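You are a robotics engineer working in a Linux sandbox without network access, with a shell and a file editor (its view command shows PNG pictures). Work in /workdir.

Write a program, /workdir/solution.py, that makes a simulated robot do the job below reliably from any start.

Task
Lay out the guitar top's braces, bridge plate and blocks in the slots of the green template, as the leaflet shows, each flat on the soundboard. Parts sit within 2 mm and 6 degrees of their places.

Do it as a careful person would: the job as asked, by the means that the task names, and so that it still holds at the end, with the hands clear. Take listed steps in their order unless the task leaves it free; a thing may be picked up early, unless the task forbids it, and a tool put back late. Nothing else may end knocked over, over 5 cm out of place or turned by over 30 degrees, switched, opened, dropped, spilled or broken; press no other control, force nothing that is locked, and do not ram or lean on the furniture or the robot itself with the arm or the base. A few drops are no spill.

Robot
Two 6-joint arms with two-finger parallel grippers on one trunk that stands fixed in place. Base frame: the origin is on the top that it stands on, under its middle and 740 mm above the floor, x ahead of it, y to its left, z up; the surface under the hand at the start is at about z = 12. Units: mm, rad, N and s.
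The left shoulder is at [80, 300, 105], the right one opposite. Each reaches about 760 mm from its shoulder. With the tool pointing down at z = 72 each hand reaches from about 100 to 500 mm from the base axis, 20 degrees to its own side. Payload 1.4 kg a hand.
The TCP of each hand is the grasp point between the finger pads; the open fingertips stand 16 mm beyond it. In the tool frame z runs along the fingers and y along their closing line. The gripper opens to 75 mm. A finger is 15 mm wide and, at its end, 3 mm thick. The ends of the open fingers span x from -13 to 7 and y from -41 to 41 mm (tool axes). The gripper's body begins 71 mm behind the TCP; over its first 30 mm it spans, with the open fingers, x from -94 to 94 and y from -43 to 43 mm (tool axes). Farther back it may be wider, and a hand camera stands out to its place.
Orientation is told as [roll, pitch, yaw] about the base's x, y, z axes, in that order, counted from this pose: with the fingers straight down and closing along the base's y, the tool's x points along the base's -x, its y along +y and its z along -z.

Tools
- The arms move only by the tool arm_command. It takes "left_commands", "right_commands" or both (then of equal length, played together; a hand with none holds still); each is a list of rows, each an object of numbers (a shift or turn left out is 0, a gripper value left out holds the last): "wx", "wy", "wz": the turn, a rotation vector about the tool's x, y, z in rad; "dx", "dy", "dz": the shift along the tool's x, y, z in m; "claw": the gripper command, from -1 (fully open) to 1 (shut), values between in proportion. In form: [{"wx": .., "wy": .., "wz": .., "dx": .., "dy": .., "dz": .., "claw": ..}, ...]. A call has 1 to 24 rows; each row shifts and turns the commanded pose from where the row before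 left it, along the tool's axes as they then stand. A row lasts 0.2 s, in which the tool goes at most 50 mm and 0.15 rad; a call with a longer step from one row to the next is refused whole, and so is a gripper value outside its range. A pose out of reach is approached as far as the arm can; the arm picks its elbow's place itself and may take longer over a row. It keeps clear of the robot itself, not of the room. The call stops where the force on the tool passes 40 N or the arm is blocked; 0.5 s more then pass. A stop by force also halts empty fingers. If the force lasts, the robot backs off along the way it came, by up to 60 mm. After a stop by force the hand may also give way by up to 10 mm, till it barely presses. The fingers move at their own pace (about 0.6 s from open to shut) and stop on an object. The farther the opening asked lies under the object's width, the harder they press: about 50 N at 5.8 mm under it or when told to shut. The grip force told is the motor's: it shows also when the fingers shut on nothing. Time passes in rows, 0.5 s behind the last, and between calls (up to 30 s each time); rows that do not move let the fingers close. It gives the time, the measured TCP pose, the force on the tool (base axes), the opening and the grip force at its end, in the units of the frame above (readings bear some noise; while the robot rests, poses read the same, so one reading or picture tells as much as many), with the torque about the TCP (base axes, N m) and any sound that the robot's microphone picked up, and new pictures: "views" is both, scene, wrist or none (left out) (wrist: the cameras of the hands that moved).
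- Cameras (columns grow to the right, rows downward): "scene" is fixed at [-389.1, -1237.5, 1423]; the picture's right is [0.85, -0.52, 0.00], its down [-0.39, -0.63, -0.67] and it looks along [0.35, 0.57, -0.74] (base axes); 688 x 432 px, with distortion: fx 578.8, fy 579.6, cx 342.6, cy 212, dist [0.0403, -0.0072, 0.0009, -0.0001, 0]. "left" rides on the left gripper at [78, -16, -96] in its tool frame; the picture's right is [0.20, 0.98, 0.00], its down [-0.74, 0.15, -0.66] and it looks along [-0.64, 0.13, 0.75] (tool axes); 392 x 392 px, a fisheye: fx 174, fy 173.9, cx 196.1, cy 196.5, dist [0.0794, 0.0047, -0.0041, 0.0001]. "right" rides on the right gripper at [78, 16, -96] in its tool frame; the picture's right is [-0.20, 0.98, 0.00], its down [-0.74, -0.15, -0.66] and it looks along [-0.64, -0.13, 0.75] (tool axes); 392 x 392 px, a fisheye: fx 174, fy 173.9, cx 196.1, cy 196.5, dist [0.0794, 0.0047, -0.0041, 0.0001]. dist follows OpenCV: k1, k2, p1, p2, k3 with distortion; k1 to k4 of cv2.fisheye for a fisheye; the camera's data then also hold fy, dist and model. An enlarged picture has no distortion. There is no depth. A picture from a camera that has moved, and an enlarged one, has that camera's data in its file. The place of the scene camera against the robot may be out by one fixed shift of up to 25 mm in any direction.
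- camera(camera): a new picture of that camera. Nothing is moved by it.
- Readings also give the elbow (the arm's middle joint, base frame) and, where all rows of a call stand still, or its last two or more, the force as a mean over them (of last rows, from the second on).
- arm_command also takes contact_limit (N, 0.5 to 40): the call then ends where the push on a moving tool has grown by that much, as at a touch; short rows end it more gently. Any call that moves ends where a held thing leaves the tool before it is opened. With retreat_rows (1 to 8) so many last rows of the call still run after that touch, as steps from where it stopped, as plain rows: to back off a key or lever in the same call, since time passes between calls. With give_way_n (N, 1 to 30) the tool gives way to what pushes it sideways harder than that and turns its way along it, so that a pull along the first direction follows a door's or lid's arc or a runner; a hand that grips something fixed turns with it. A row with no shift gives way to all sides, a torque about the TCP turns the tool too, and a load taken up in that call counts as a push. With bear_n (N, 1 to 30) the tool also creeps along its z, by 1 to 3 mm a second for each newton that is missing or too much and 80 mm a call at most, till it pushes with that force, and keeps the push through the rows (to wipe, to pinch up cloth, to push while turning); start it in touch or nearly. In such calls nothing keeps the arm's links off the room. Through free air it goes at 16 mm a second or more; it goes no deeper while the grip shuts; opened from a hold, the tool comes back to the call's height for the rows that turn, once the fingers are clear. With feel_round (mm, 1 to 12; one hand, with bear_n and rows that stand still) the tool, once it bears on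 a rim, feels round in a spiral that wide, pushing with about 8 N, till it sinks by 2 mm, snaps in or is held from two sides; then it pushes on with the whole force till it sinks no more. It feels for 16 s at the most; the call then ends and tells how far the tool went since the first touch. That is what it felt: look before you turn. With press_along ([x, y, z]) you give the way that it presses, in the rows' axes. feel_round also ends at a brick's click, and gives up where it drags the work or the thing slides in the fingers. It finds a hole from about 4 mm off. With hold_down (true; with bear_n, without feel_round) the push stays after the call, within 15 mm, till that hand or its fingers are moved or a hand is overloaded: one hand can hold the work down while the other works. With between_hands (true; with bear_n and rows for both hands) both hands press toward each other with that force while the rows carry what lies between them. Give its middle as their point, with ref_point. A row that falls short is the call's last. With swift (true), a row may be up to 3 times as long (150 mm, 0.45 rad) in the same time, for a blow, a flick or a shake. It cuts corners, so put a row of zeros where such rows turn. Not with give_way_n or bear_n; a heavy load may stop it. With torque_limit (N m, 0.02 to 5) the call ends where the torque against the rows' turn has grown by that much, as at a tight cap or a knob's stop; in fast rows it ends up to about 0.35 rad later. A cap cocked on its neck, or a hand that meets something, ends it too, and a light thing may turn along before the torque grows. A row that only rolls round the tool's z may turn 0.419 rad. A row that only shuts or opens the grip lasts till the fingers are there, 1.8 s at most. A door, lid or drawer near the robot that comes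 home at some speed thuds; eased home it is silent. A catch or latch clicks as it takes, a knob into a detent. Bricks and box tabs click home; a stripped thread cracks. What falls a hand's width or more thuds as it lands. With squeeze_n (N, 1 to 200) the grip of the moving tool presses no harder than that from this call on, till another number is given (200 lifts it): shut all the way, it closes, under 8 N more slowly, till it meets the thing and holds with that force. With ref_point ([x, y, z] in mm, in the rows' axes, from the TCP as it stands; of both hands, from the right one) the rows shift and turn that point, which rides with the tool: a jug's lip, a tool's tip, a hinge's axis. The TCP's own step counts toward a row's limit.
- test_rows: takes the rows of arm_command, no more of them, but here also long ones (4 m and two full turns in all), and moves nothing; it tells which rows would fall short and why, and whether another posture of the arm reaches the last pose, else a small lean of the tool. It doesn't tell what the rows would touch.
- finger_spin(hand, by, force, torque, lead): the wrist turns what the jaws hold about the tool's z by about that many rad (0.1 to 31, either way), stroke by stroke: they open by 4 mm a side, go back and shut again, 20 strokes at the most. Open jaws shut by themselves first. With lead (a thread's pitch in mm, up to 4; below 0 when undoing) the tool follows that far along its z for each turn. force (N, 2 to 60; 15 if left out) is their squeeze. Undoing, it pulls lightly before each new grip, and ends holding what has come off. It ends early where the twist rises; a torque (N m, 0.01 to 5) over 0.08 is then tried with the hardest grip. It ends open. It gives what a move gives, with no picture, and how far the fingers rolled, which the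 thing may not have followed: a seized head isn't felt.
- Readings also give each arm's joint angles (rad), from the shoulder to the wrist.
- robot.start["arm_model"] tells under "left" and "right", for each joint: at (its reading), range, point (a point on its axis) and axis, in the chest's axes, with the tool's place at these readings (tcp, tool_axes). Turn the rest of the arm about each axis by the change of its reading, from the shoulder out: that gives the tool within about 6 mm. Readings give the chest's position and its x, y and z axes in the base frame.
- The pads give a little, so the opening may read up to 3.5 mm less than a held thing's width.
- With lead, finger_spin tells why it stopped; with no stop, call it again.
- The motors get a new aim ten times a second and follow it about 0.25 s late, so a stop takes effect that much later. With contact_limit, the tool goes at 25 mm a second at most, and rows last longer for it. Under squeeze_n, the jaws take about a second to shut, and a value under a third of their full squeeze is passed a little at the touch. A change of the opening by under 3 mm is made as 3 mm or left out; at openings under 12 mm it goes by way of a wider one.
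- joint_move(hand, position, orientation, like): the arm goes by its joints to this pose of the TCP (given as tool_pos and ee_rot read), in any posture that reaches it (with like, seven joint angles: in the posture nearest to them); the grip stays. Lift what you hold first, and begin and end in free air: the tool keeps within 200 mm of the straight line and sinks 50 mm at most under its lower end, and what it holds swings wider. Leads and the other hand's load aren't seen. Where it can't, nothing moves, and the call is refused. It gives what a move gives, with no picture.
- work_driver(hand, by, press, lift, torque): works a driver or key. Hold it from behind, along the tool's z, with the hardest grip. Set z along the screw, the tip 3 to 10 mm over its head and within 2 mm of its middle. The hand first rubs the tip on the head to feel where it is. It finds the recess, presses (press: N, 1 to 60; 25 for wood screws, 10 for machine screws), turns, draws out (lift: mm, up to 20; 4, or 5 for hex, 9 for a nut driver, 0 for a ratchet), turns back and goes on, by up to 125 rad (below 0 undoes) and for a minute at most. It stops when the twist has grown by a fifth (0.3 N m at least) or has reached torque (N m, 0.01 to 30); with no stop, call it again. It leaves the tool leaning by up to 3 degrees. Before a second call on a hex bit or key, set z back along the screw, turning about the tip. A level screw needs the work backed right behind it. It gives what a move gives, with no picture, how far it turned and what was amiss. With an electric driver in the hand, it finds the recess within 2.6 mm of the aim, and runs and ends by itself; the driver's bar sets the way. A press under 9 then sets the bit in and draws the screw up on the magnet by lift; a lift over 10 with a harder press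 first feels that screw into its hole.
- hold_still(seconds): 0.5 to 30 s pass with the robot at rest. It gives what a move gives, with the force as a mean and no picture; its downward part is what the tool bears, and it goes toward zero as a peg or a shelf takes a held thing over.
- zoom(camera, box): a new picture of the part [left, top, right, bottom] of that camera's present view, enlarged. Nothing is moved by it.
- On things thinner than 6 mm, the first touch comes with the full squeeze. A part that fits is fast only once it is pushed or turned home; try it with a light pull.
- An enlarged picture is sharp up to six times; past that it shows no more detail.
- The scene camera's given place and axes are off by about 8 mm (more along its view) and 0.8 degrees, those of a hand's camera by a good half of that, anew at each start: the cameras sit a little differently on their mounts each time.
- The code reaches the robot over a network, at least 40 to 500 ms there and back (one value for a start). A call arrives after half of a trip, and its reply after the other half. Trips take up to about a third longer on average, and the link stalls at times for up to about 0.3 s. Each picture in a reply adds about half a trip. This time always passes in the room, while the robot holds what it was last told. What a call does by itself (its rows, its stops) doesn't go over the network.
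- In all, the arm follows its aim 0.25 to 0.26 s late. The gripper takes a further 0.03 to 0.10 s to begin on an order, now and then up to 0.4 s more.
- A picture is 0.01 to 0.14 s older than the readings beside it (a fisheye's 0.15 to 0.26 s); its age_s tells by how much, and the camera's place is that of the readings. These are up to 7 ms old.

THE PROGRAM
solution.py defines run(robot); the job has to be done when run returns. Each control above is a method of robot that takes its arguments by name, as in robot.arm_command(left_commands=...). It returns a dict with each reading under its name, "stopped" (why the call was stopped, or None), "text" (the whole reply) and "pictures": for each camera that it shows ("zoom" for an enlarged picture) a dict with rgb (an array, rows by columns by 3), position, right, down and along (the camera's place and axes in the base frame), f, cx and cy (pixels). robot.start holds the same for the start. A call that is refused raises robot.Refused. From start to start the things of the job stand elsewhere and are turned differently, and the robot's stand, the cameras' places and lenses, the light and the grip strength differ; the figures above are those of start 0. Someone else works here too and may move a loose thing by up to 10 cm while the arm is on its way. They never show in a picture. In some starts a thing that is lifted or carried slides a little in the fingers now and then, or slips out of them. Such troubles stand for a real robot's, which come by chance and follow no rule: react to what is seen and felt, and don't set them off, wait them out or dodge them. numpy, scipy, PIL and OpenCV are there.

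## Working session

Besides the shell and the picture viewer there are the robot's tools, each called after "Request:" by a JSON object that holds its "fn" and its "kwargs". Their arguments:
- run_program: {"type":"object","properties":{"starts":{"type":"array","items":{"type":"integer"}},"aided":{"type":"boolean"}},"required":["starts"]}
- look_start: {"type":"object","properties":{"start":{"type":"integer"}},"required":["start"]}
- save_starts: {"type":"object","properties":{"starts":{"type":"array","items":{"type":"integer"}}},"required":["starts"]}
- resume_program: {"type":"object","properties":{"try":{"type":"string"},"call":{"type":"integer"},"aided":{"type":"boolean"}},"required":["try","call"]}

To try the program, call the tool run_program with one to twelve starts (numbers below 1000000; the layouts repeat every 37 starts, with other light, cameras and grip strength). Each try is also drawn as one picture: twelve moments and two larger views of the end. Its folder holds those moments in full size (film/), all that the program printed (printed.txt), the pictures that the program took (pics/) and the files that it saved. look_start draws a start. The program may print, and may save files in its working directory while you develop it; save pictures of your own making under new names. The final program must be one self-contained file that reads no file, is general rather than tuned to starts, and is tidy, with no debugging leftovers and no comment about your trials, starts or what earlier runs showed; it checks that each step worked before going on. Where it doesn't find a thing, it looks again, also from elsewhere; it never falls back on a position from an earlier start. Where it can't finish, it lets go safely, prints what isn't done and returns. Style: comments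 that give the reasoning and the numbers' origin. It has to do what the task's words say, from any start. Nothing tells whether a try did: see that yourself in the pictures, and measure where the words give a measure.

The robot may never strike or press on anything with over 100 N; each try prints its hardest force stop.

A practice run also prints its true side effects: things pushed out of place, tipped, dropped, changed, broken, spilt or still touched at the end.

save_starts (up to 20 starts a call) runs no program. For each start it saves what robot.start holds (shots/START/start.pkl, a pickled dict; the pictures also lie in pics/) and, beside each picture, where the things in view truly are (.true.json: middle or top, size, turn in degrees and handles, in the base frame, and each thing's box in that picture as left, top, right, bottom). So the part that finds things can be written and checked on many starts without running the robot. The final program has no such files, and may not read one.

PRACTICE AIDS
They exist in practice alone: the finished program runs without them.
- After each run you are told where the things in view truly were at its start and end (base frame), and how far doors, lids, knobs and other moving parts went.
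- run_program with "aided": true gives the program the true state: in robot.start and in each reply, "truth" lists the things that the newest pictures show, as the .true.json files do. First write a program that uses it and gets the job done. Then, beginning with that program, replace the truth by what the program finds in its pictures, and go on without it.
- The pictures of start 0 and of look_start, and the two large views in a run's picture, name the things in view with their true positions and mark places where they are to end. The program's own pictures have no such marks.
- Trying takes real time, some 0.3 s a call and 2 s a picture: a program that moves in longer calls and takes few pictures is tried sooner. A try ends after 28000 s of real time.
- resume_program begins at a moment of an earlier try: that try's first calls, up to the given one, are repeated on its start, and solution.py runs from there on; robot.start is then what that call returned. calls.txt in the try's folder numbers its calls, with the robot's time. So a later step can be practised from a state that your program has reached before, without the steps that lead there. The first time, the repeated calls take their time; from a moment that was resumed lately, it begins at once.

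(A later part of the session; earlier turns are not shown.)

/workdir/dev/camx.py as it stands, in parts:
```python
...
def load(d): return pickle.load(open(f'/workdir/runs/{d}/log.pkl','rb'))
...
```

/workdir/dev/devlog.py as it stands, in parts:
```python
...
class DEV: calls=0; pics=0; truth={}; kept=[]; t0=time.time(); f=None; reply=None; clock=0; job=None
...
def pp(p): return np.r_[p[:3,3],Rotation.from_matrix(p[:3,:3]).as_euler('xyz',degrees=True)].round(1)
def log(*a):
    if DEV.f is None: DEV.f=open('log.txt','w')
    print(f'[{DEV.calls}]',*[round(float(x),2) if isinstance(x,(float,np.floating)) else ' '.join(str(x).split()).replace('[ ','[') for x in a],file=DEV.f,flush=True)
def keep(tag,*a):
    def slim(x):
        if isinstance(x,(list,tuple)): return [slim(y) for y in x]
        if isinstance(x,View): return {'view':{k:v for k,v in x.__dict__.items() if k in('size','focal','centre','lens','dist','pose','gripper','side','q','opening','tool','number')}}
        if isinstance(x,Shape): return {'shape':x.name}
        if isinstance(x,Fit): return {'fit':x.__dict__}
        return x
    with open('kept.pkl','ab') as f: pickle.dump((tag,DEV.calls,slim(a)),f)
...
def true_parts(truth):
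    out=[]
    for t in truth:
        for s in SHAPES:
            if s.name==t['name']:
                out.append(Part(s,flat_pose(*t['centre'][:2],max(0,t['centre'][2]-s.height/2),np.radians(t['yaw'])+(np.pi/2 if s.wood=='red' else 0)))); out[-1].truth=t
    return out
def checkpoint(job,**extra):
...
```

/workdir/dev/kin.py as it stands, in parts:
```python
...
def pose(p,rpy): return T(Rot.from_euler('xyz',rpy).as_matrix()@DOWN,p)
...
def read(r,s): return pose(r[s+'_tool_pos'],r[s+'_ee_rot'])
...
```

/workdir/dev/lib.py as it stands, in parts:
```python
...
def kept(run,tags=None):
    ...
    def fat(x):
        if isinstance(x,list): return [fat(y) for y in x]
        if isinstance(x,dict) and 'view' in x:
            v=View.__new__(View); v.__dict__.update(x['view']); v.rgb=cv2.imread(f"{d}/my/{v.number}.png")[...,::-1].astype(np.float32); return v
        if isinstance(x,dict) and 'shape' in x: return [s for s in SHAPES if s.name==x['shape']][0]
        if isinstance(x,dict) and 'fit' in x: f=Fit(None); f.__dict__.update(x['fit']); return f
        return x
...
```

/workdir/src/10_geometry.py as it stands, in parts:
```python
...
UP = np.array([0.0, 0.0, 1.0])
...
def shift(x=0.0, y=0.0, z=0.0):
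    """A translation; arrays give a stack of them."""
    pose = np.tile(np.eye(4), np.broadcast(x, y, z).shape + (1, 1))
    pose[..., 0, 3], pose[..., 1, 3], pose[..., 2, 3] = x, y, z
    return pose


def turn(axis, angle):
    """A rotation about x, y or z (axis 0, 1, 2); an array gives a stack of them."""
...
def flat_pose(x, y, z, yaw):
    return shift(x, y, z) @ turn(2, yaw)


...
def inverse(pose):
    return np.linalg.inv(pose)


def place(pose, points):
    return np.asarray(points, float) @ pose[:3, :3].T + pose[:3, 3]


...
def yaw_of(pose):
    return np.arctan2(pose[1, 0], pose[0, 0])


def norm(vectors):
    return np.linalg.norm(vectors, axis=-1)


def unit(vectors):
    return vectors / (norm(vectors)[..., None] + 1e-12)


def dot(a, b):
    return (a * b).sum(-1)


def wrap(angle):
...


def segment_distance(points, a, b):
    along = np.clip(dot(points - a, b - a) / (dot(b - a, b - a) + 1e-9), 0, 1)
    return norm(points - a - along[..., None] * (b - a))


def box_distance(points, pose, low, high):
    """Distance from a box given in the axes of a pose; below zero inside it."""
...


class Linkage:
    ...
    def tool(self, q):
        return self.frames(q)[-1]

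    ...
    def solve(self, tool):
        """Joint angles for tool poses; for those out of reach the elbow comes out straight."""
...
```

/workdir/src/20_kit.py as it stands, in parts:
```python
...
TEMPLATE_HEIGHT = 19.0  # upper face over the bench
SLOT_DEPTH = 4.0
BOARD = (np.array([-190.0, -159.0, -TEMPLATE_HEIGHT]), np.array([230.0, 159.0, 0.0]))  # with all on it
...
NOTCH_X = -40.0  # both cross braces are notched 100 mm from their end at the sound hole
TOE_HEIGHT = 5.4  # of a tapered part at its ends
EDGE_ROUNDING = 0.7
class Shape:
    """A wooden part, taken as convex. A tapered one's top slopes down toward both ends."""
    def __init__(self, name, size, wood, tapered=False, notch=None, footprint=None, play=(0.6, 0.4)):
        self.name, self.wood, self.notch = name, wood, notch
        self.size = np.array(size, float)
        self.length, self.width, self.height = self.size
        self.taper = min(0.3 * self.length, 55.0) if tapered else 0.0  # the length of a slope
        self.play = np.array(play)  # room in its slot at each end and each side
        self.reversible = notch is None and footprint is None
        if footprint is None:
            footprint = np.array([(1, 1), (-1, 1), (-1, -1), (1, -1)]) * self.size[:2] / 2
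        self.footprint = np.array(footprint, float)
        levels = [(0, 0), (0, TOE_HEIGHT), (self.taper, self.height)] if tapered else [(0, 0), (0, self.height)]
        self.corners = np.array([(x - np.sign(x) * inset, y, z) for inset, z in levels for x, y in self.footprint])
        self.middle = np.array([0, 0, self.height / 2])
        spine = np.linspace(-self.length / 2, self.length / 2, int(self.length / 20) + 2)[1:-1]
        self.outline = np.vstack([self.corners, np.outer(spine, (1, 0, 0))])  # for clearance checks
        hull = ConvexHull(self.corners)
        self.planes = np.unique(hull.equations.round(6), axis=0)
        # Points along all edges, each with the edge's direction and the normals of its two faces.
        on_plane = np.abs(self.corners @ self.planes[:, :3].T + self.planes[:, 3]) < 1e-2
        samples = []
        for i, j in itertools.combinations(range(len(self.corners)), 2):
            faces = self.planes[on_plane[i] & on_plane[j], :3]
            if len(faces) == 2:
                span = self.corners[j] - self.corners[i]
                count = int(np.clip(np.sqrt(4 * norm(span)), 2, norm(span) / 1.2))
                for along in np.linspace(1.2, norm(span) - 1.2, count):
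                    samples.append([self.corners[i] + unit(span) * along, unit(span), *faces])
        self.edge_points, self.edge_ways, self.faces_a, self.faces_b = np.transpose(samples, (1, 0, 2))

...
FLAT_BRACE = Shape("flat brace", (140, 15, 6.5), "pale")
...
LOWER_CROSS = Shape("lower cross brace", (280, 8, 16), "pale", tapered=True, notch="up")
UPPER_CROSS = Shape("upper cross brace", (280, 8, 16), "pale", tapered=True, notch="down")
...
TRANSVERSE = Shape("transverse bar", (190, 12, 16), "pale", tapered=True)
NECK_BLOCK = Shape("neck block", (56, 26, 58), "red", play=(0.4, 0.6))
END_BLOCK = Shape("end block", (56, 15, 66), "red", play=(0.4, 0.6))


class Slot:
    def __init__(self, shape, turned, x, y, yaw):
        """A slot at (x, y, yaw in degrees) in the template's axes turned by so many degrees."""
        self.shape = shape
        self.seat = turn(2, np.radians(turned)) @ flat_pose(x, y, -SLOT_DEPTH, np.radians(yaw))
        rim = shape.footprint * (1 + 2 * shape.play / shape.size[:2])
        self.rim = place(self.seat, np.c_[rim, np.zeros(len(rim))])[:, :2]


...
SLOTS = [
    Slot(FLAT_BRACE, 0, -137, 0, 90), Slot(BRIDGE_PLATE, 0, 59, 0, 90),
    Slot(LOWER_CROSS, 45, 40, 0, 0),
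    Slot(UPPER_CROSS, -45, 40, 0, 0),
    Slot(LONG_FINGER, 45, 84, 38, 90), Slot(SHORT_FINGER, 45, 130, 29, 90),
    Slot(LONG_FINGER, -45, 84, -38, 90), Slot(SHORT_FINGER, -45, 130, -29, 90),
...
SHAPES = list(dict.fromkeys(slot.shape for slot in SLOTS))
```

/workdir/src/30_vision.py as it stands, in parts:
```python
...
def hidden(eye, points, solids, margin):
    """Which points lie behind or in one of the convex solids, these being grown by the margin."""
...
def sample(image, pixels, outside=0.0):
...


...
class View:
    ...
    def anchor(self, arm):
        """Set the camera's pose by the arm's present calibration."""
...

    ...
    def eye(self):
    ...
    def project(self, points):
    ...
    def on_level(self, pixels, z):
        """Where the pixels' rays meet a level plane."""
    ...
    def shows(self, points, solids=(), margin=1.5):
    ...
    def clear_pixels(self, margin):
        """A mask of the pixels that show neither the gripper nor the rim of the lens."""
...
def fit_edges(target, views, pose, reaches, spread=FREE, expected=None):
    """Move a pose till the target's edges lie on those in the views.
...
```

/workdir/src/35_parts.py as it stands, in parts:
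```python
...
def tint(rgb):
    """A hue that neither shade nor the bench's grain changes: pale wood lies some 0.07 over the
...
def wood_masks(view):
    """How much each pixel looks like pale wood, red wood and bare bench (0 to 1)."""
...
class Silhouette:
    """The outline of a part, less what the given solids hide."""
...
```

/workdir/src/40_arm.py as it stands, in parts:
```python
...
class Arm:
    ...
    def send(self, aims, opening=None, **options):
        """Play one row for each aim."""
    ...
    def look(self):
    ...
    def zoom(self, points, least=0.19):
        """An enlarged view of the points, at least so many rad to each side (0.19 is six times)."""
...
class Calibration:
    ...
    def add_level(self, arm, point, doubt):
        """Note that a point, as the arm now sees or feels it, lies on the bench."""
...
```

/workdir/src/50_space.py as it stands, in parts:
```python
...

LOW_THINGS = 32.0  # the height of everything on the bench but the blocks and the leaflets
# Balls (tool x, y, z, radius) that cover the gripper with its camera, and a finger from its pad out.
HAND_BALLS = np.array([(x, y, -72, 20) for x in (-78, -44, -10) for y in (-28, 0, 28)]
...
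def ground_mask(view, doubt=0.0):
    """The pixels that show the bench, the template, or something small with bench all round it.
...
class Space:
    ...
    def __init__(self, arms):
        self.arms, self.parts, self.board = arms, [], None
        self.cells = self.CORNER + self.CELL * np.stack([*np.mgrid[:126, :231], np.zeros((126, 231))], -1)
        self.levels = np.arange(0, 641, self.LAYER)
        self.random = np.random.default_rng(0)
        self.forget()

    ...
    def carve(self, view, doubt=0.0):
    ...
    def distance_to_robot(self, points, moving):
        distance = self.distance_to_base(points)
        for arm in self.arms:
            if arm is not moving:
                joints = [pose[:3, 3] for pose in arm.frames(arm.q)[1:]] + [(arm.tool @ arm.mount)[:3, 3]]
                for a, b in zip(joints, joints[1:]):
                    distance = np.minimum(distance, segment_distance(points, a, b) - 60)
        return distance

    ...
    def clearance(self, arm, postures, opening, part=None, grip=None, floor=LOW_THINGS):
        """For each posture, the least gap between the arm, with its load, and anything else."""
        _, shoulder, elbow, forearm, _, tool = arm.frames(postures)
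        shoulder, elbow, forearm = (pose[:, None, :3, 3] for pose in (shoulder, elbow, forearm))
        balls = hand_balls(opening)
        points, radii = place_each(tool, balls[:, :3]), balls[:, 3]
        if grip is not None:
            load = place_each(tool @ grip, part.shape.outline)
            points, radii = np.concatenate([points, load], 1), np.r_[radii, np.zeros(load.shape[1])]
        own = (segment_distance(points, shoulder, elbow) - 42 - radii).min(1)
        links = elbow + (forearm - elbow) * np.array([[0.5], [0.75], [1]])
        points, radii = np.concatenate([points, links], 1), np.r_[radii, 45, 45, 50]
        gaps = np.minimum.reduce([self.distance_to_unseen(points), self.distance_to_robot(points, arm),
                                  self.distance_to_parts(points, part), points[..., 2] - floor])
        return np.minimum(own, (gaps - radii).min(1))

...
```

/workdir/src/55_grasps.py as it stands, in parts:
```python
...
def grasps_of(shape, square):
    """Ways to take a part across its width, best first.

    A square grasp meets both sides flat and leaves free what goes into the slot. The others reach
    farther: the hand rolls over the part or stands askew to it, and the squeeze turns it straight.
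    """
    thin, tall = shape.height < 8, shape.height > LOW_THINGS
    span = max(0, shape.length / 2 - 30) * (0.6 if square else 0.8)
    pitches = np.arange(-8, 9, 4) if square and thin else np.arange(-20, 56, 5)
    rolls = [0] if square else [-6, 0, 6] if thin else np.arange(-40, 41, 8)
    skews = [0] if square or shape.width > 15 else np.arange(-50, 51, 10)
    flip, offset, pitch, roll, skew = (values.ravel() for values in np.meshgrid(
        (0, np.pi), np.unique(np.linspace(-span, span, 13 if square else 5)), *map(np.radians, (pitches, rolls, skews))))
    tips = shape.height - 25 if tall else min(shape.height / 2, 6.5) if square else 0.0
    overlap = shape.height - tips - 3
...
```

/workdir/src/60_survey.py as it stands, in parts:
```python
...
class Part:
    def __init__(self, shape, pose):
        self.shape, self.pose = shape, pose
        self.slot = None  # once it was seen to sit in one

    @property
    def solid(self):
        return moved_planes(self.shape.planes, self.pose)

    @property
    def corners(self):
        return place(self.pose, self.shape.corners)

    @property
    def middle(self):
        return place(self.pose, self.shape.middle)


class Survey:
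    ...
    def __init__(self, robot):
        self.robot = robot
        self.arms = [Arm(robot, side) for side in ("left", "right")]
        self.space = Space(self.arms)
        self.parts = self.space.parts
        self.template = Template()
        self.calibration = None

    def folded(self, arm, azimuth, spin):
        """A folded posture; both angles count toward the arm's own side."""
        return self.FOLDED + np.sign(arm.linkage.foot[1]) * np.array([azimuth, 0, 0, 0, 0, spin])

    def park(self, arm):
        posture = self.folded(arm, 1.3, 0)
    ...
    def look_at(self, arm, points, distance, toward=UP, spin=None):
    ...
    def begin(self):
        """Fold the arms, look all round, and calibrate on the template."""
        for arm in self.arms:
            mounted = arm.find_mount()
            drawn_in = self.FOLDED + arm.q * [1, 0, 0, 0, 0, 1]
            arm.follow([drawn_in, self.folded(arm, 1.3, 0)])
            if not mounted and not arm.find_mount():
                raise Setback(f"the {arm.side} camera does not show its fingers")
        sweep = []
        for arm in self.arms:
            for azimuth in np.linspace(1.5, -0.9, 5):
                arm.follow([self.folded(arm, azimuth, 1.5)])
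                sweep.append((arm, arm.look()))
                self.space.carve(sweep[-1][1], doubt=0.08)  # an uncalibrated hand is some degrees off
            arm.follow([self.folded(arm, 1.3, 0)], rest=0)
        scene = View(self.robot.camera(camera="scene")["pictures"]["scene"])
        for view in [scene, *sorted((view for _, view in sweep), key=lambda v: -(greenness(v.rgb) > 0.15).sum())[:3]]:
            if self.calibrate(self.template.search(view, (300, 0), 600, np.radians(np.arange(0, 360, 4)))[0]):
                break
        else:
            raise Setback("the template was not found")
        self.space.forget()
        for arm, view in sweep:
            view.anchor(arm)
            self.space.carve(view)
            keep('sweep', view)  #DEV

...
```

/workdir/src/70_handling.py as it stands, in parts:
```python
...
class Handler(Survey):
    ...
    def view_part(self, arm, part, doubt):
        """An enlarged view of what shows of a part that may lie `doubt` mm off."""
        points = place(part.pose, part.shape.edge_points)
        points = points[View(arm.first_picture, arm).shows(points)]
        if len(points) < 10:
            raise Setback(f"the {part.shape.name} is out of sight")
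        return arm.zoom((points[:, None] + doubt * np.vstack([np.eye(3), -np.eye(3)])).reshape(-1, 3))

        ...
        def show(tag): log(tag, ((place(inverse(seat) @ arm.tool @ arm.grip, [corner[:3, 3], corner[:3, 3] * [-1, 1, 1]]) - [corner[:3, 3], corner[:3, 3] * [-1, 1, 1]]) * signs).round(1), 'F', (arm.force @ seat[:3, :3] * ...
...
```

```bash
cd /workdir; python - <<'E'
s=open('src/20_kit.py').read()
s=s.replace('''

class Slot:''','''SPACER = Shape("maple spacer", (60, 5, 9), "pale")  # of another kit, but easily taken for a finger brace


class Slot:''',1).replace('play=(0.4, 0.6))SPACER','play=(0.4, 0.6))\nSPACER')
open('src/20_kit.py','w').write(s)

s=open('src/35_parts.py').read()
s+='''

def resting_spread(pose, aside, height, yaw, tilt):
    """How far a resting part may be off, in its own axes, whichever face it lies on."""
    upright = abs(pose[2, :3]) > 0.7
    return np.r_[np.where(upright, height, aside), np.where(upright, yaw, tilt)]


class Patch:
    """A patch of wood colour in a view, laid out on the level of what lies on the bench."""

    def __init__(self, view, wood, pixels, floor):
        self.wood, self.eye, self.floor = wood, view.eye, floor
        self.points = view.on_level(pixels[::len(pixels) // 400 + 1], floor + (7 if wood == "pale" else 20))
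        self.middle = self.points.mean(0)
        self.distance = norm(self.middle - self.eye)
        self.area = len(pixels) * (self.distance / view.focal[0]) ** 2
        self.looks = 0

    def ends(self, random):
        """The ends of its longest straight stretch: two parts that touch make one patch."""
        a, b = self.points[random.integers(len(self.points), size=(2, 80))]
        near = norm(np.cross(self.points[:, None] - a, unit(b - a))) < (11 if self.wood == "pale" else 40)
        points = self.points[near[:, (near.sum(0) * (norm(b - a) > 5)).argmax()]]
        way = np.linalg.svd(points - points.mean(0), full_matrices=False)[2][0]
        along = (points - points.mean(0)) @ way
        return points.mean(0) + np.outer([along.min(), along.max()], way)


def patches_in(view, masks, where, floor=0.0):
    patches = []
    for wood in ("pale", "red"):
        count, labels, stats, _ = cv2.connectedComponentsWithStats(((masks[wood] > 0.5) & where).astype(np.uint8))
        patches += [Patch(view, wood, np.argwhere(labels == label)[:, ::-1], floor)
                    for label in range(1, count) if stats[label, cv2.CC_STAT_AREA] >= 8]
    return [patch for patch in patches if (120 if patch.wood == "pale" else 500) < patch.area < 25000]


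def recognise(view, mask, patch, shapes, solids, random):
    """Which of the shapes makes a patch in an enlarged view, and in which pose; None if none does."""
    a, b = patch.ends(random)
    count, found = 300, []
    for shape in shapes:
        if shape.wood != patch.wood or shape.wood == "pale" and abs(norm(b - a) - shape.length) > 12 + 0.1 * shape.length:
            continue
        outline, loose = Silhouette(shape, solids), shape is FLAT_BRACE  # it may lean on its stand
        yaws = np.arctan2(*(b - a)[1::-1]) + np.pi * np.arange(count) + random.normal(0, 4 / shape.length, count)
        if shape.height > LOW_THINGS:
            yaws = random.uniform(0, np.pi, count)
        # Upright, and then on a stand if it is thin, or else fallen on its side.
        for roll, lift in ((0, 0), (0, STAND_HEIGHT) if shape.thin else (np.pi / 2, 0)):
            height = patch.floor + lift + (shape.width if roll else shape.height) / 2
            middle = view.eye + ((a + b) / 2 - view.eye) * (view.eye[2] - height) / (view.eye[2] - a[2])
            poses = (flat_pose(*random.normal(middle, (3, 3, 2), (count, 3)).T, yaws)
                     @ turn(0, random.normal(roll, 0.4 * loose, count)) @ shift(*-shape.middle))
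            spread = resting_spread(turn(0, roll), 2.5, 2, 4 / shape.length, 0.005) + loose * np.array([0, 0, 0, 0.2, 0.02, 0])
            start = outline.search(view, mask, poses, spread, random)
            fit = fit_edges(outline, [view], start, (4, 2, 1.2, 0.8, 0.5), 2 * spread)
            if fit.count > 25:
                found.append((fit.error + 0.3 * roll, fit.share, shape, fit.pose))
    found.sort(key=lambda entry: entry[0])
    log('recognise', patch.wood, patch.middle.round(), round(norm(b - a)), [(e[2].name, round(float(e[0]), 2), round(float(e[1]), 2), pp(e[3])[2:4].tolist()) for e in found[:3]])  #DEV
    keep('recognise', view, patch.points, patch.wood, [e[2:] for e in found[:1]])  #DEV
    return found[0][2:] if found and found[0][1] > 0.65 else None


def notch_signs(view, pose):
    """How much a cross brace's look changes where a notch may be: (top, foot) by (at -x, at +x)."""
    side = np.sign(place(inverse(pose), view.eye)[1]) * LOWER_CROSS.width / 2
    steps = np.arange(-14, 14.1, 0.5)
    signs = np.zeros((2, 2))
    for row, lines in enumerate(([(y, LOWER_CROSS.height) for y in (-2, 0, 2)], [(side, z) for z in (3, 4.5, 6)])):
        for column, x in enumerate((NOTCH_X, -NOTCH_X)):
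            rgb = sample(view.rgb, view.project(place(pose, [[(x + step, y, z) for step in steps] for y, z in lines]))).mean(0)
            looks = gaussian_filter1d(np.c_[np.log(rgb[:, 1] + 5), 3 * tint(rgb)], 2, axis=0)
            change = norm(looks - np.median(looks[abs(steps) > 8], 0))
            signs[row, column] = np.percentile(change[abs(steps) < 6], 75) - change[abs(steps) > 8].mean()
    return signs
'''
open('src/35_parts.py','w').write(s)

s=open('src/20_kit.py').read()
s=s.replace('''        self.reversible =''','''        self.thin = self.height < 8  # little of it stands out of the slot
        self.reversible =''')
s=s.replace('TOE_HEIGHT =','STAND_HEIGHT = 7.0  # of the stands on which the thin parts are served\nLOW_THINGS = 32.0  # the height of everything on the bench but the blocks and the leaflets\nTOE_HEIGHT =')
open('src/20_kit.py','w').write(s)

s=open('src/50_space.py').read()
s=s.replace("LOW_THINGS = 32.0  # the height of everything on the bench but the blocks and the leaflets\n","")
s=s.replace("self.arms, self.parts, self.board = arms, [], None","self.arms, self.parts = arms, []")
s=s.replace("segment_distance(points, a, b) - 60)","segment_distance(points, a, b) - 85)")
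s=s.replace('''np.array([[0.5], [0.75], [1]])''','''np.linspace(0, 1, 5)[:, None]''').replace("np.r_[radii, 45, 45, 50]","np.r_[radii, 45, 45, 45, 45, 50]")
open('src/50_space.py','w').write(s)

s=open('src/60_survey.py').read()
s=s.replace('''        self.calibration = None
''','''        self.calibration = None
        self.random = self.space.random
        self.patches = []  # of wood colour, not yet looked at
        self.strangers = []  # patches that turned out to be no part of the kit
        self.bare = np.zeros(self.space.cells.shape[:2], bool)  # cells seen to be empty bench
        self.seen_from = np.full(self.bare.shape, np.inf)  # the least distance from which each was seen
''')
s=s.replace('''        self.slot = None  # once it was seen to sit in one
''','''        self.slot = None  # once it was seen to sit in one
        self.laid = False  # whether the robot has laid it on the bare bench
''')
s=s.replace('''            view.anchor(arm)
            self.space.carve(view)
''','''            view.anchor(arm)
            self.take_in(view)
''')
s+='''
    def distance_to_board(self, points):
        return box_distance(points * [1, 1, 0] + 10 * UP, self.calibration.template_pose, *BOARD)

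    def within_reach(self, points):
        return (np.min([norm(points - arm.linkage.foot) for arm in self.arms], 0) < 760) & (points[..., 0] > -30)

    def take_in(self, view):
        """Note the free space, the bare bench and the wood that a wide view shows. Gives the wood's patches."""
        cells, masks = self.space.cells, wood_masks(view)
        self.space.carve(view)
        distances = norm(cells - view.eye)
        steep = distances < 2.2 * view.eye[2]
        around = np.array([(x, y, 0) for x in (-3.3, 0, 3.3) for y in (-3.3, 0, 3.3)])
        self.bare[steep] |= sample(masks["bench"], view.project(cells[steep][:, None] + around)).min(1) > 0.5
        shown = steep & (sample(view.clear_pixels(10).astype(np.float32), view.project(cells)) > 0.9)
        self.seen_from[shown] = np.minimum(self.seen_from, distances)[shown]
        ground = view.on_level(np.stack(np.meshgrid(*map(np.arange, view.size)), -1), TEMPLATE_HEIGHT - SLOT_DEPTH)
        patches = [patch for patch in patches_in(view, masks, ground_mask(view) & (self.distance_to_board(ground) > 3))
                   if self.within_reach(patch.middle) and np.median(self.distance_to_board(patch.points)) > 8]
        self.patches += patches
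        return patches

    def explained(self, patch):
        if hidden(patch.eye, patch.points, [part.solid for part in self.parts], 6 + patch.distance / 40).mean() > 0.8:
            return True
        return any(other.wood == patch.wood and np.median(norm(patch.points[::4, None] - other.points[::4]).min(1)) < 15
                   for other in self.strangers)

    def look_with_either(self, points, distance, toward=UP):
        """Look at points with the nearer hand, or else with the other. Gives the arm that does."""
        for arm in sorted(self.arms, key=lambda a: norm(a.linkage.foot - points.mean(0))):
            try:
                self.look_at(arm, points, distance, toward)
                return arm
            except Setback as setback:
                log(setback)  #DEV
                failure = setback
        raise failure

    def side_view(self, a, b, slant):
        """The way from which to see the top and the nearer side of a part that lies from a to b."""
        foot = min((arm.linkage.foot for arm in self.arms), key=lambda foot: norm(foot - a) + norm(foot - b))
        across = unit(np.cross(b - a, UP))
        return unit(UP + slant * across * np.sign(dot(across, foot - a)) * (1 if norm(foot - (a + b) / 2) > 230 else -1))

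    def examine(self, patch):
        """Look closely at a patch, and add the part that makes it to the known ones. Tells whether one does."""
        ends = patch.ends(self.random)
        arm = self.look_with_either(ends, 190 + 0.3 * norm(ends[1] - ends[0]), self.side_view(*ends, (0.6, -0.5, 0)[patch.looks % 3]))

        def same(others):
            gaps = {other: np.median(norm(patch.points[::4, None] - other.points[::4]).min(1))
                    for other in others if other.wood == patch.wood and not self.explained(other)}
            return [other for other in sorted(gaps, key=gaps.get)[:1] if gaps[other] < 30]

        for wide in same(self.take_in(arm.look())):
            patch.points = wide.points
            view = arm.zoom(grown(wide.points, 12))
            masks = wood_masks(view)
            for close in same(patches_in(view, masks, True, patch.floor)):
                missing = self.missing()
                shapes = {LOWER_CROSS if shape.notch else shape: 0 for shape in missing + [SPACER]}
                found = recognise(view, masks[patch.wood], close, shapes, [part.solid for part in self.parts], self.random)
                if found and found[0].notch:
                    found = self.tell_cross_brace(arm, found[1])
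                if found and found[0] in missing:
                    self.parts.append(Part(*found))
                    if not found[0].thin and patch.floor == 0:
                        self.calibration.add_level(arm, self.parts[-1].middle * [1, 1, 0] + self.parts[-1].lowest * UP, 3)
                    return True
        return False

    def tell_cross_brace(self, arm, pose):
        """Which cross brace lies there and which way round, by its notch; None if that doesn't show."""
        view = arm.zoom(grown(place(pose, [(NOTCH_X, 0, 8), (-NOTCH_X, 0, 8)]), 20))
        signs = notch_signs(view, pose)
        log('notch', signs.ravel(), pp(pose))  #DEV
        keep('notch', view, pose)  #DEV
        second, first = np.sort(signs.ravel())[-2:]
        face, end = np.unravel_index(signs.argmax(), (2, 2))
        if first > max(0.08, 2.5 * second):
            return (LOWER_CROSS, UPPER_CROSS)[face], pose @ turn(2, np.pi * end)
        return None

    def missing(self):
        shapes = [slot.shape for slot in SLOTS]
        for part in self.parts:
            shapes.remove(part.shape)
        return shapes

    def search(self, near=None):
        """Look at all patches of wood, and then wherever the bench was seen worst, till no part is missing."""
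        cells = self.space.cells
        for _ in range(80):
            woods = {shape.wood for shape in self.missing()}
            if not woods:
                break
            self.patches = [patch for patch in self.patches if patch.wood in woods and not self.explained(patch)]
            here = min((arm.tool[:3, 3] for arm in self.arms), key=lambda point: point[2]) if near is None else near
            if self.patches:
                patch = min(self.patches, key=lambda p: norm(p.middle - here) + p.distance + 2000 * p.looks)
                try:
                    self.examine(patch)
                except Setback as setback:
                    log(setback)  #DEV
                    pass
                looks = patch.looks + 1
                for other in self.patches:
                    if other.wood == patch.wood and np.median(norm(other.points[::4, None] - patch.points[::4]).min(1)) < 15:
                        other.looks = looks
                if looks == 3:
                    self.strangers.append(patch)
                continue
            on_bench = self.within_reach(cells) & (distance_transform_edt(~self.bare) < 6)
            poorly_seen = cv2.blur((on_bench & (self.seen_from > 380)).astype(np.float32), (15, 15))
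            if poorly_seen.max() < 0.04:
                break
            target = cells.reshape(-1, 3)[(poorly_seen * on_bench / (norm(cells - here) + 300)).argmax()]
            try:
                self.take_in(self.look_with_either(target[None], 260).look())
            except Setback:
                pass
            self.seen_from[norm(cells - target) < 80] = 0
        self.calibration.solve()
'''
s=s.replace('''    @property
    def middle(self):''','''    @property
    def lowest(self):
        return self.corners[:, 2].min()

    @property
    def middle(self):''')
open('src/60_survey.py','w').write(s)
s=open('src/10_geometry.py').read()
s=s.replace('''def segment_distance(''','''def grown(points, margin):
    return (points[:, None] + margin * np.vstack([np.eye(3), -np.eye(3)])).reshape(-1, 3)


def segment_distance(''')
open('src/10_geometry.py','w').write(s)
s=open('src/70_handling.py').read()
s=s.replace("(points[:, None] + doubt * np.vstack([np.eye(3), -np.eye(3)])).reshape(-1, 3)","grown(points, doubt)")
open('src/70_handling.py','w').write(s)
s=open('src/55_grasps.py').read().replace("shape.height < 8,","shape.thin,"); open('src/55_grasps.py','w').write(s)
s=open('dev/lib.py').read().replace("for s in SHAPES if s.name==x","for s in SHAPES+[SPACER] if s.name==x"); open('dev/lib.py','w').write(s)
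E
cat >> dev/devlog.py <<'E'
def layout_truth():
    import glob,re
    s=int(re.search(r'start(\d+)',os.getcwd()).group(1))%37; T={}
    for f in glob.glob(f'/workdir/shots/{s}/pics/*.true.json'):
        for t in json.load(open(f))['things']:
            if 'centre' in t: T[t['name'],tuple(t['centre'])]=t
    return true_parts(list(T.values()))
def compare(parts):
    T=layout_truth()
    for p in parts:
        t=min((t for t in T if t.shape is p.shape),key=lambda t:norm(t.middle-p.middle),default=None)
        if t: log('FOUND',p.shape.name,(p.middle-t.middle).round(),round(np.degrees(wrap(yaw_of(p.pose)-yaw_of(t.pose)))),pp(p.pose)[3:5])
E
cat > dev/e9.py <<'E'
def run(robot):
    S=Handler(robot); S.begin(); log('begun',time.time()-DEV.t0); S.search(); compare(S.parts); log('MISSING',[s.name for s in S.missing()]); keep('maps',S.bare,S.seen_from,S.space.free_from)
    S.arms[0].send([S.arms[0].aim]); checkpoint(S)
E
python build.py dev/e9.py
```

```text
1679 lines
```

Request:
{"fn": "run_program", "kwargs": {"starts": [0,7], "aided": true}}

```text
start 0: the program ran to its end; ended at 393 s after 300 calls; force stops 0; side effects: none; picture: runs/021_start0/film.png
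truly, at the start (base frame, mm): lower cross brace middle [360.0, 31.0, 8.0], turned 10.0 degrees; upper cross brace middle [383.0, -484.0, 8.0], turned 4.0 degrees; transverse bar middle [336.0, -28.0, 8.0], turned -1.0 degrees; flat brace middle [279.0, 106.0, 8.0], turned 6.0 degrees; long tone bar middle [294.0, -541.0, 7.0], turned 0.0 degrees; short tone bar middle [60.0, -453.0, 7.0], turned -139.0 degrees; long finger brace middle [89.0, -130.0, 6.0], turned -116.0 degrees; short finger brace middle [122.0, 50.0, 6.0], turned -14.0 degrees; long finger brace middle [210.0, -604.0, 6.0], turned 117.0 degrees; short finger brace middle [150.0, -464.0, 6.0], turned 140.0 degrees; bridge plate middle [421.0, -596.0, 10.0], turned 3.0 degrees; neck block middle [268.0, 189.0, 29.0], turned 120.0 degrees; end block middle [473.0, 115.0, 33.0], turned 24.0 degrees; pickup cover middle [429.0, 340.0, 12.0], turned -95.0 degrees; maple spacer middle [359.0, 285.0, 5.0], turned -87.0 degrees; pole piece middle [299.0, 315.0, 19.0], turned -90.0 degrees
truly, at the end (base frame, mm): lower cross brace middle [360.0, 31.0, 8.0], turned 10.0 degrees; upper cross brace middle [383.0, -484.0, 8.0], turned 4.0 degrees; transverse bar middle [336.0, -28.0, 8.0], turned -1.0 degrees; flat brace middle [279.0, 106.0, 8.0], turned 6.0 degrees; long tone bar middle [294.0, -541.0, 7.0], turned 0.0 degrees; short tone bar middle [60.0, -453.0, 7.0], turned -139.0 degrees; long finger brace middle [210.0, -604.0, 6.0], turned 117.0 degrees; short finger brace middle [150.0, -464.0, 6.0], turned 140.0 degrees; bridge plate middle [421.0, -596.0, 10.0], turned 3.0 degrees; neck block middle [268.0, 189.0, 29.0], turned 120.0 degrees; end block middle [473.0, 115.0, 33.0], turned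 24.0 degrees; maple spacer middle [359.0, 385.0, 5.0], turned -93.0 degrees; pickup cover middle [429.0, 340.0, 12.0], turned -95.0 degrees; pole piece middle [299.0, 355.0, 19.0], turned -90.0 degrees; pole piece middle [299.0, 395.0, 19.0], turned -90.0 degrees; pole piece middle [299.0, 315.0, 19.0], turned -90.0 degrees

start 7: the program ran to its end; ended at 394 s after 290 calls; force stops 0; side effects: none; picture: runs/021_start7/film.png
truly, at the start (base frame, mm): lower cross brace middle [256.0, -82.0, 8.0], turned -3.0 degrees; upper cross brace middle [95.0, -588.0, 8.0], turned 90.0 degrees; transverse bar middle [190.0, 73.0, 8.0], turned -19.0 degrees; flat brace middle [343.0, -33.0, 3.0], turned 1.0 degrees; long tone bar middle [371.0, -672.0, 7.0], turned 82.0 degrees; short tone bar middle [285.0, -739.0, 7.0], turned 89.0 degrees; long finger brace middle [640.0, -62.0, 6.0], turned -63.0 degrees; short finger brace middle [297.0, -117.0, 6.0], turned 13.0 degrees; long finger brace middle [100.0, -788.0, 6.0], turned 107.0 degrees; short finger brace middle [48.0, -604.0, 6.0], turned -165.0 degrees; bridge plate middle [419.0, -697.0, 10.0], turned 0.0 degrees; neck block middle [508.0, 110.0, 29.0], turned 103.0 degrees; end block middle [466.0, 28.0, 33.0], turned -36.0 degrees; pickup cover middle [429.0, 240.0, 12.0], turned -95.0 degrees; maple spacer middle [359.0, 285.0, 5.0], turned -93.0 degrees; pole piece middle [299.0, 295.0, 19.0], turned -90.0 degrees
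truly, at the end (base frame, mm): lower cross brace middle [256.0, -82.0, 8.0], turned -3.0 degrees; upper cross brace middle [95.0, -588.0, 8.0], turned 90.0 degrees; transverse bar middle [190.0, 73.0, 8.0], turned -19.0 degrees; flat brace middle [343.0, -33.0, 3.0], turned 1.0 degrees; long tone bar middle [371.0, -672.0, 7.0], turned 82.0 degrees; short tone bar middle [285.0, -739.0, 7.0], turned 89.0 degrees; short finger brace middle [297.0, -117.0, 6.0], turned 13.0 degrees; long finger brace middle [100.0, -788.0, 6.0], turned 107.0 degrees; short finger brace middle [48.0, -604.0, 6.0], turned -165.0 degrees; bridge plate middle [419.0, -697.0, 10.0], turned 0.0 degrees; neck block middle [508.0, 110.0, 29.0], turned 103.0 degrees; end block middle [466.0, 28.0, 33.0], turned -36.0 degrees; pole piece middle [299.0, 255.0, 19.0], turned -90.0 degrees; pole piece middle [299.0, 215.0, 19.0], turned -90.0 degrees; pole piece middle [299.0, 295.0, 19.0], turned -90.0 degrees; maple spacer middle [359.0, 285.0, 5.0], turned -93.0 degrees
```

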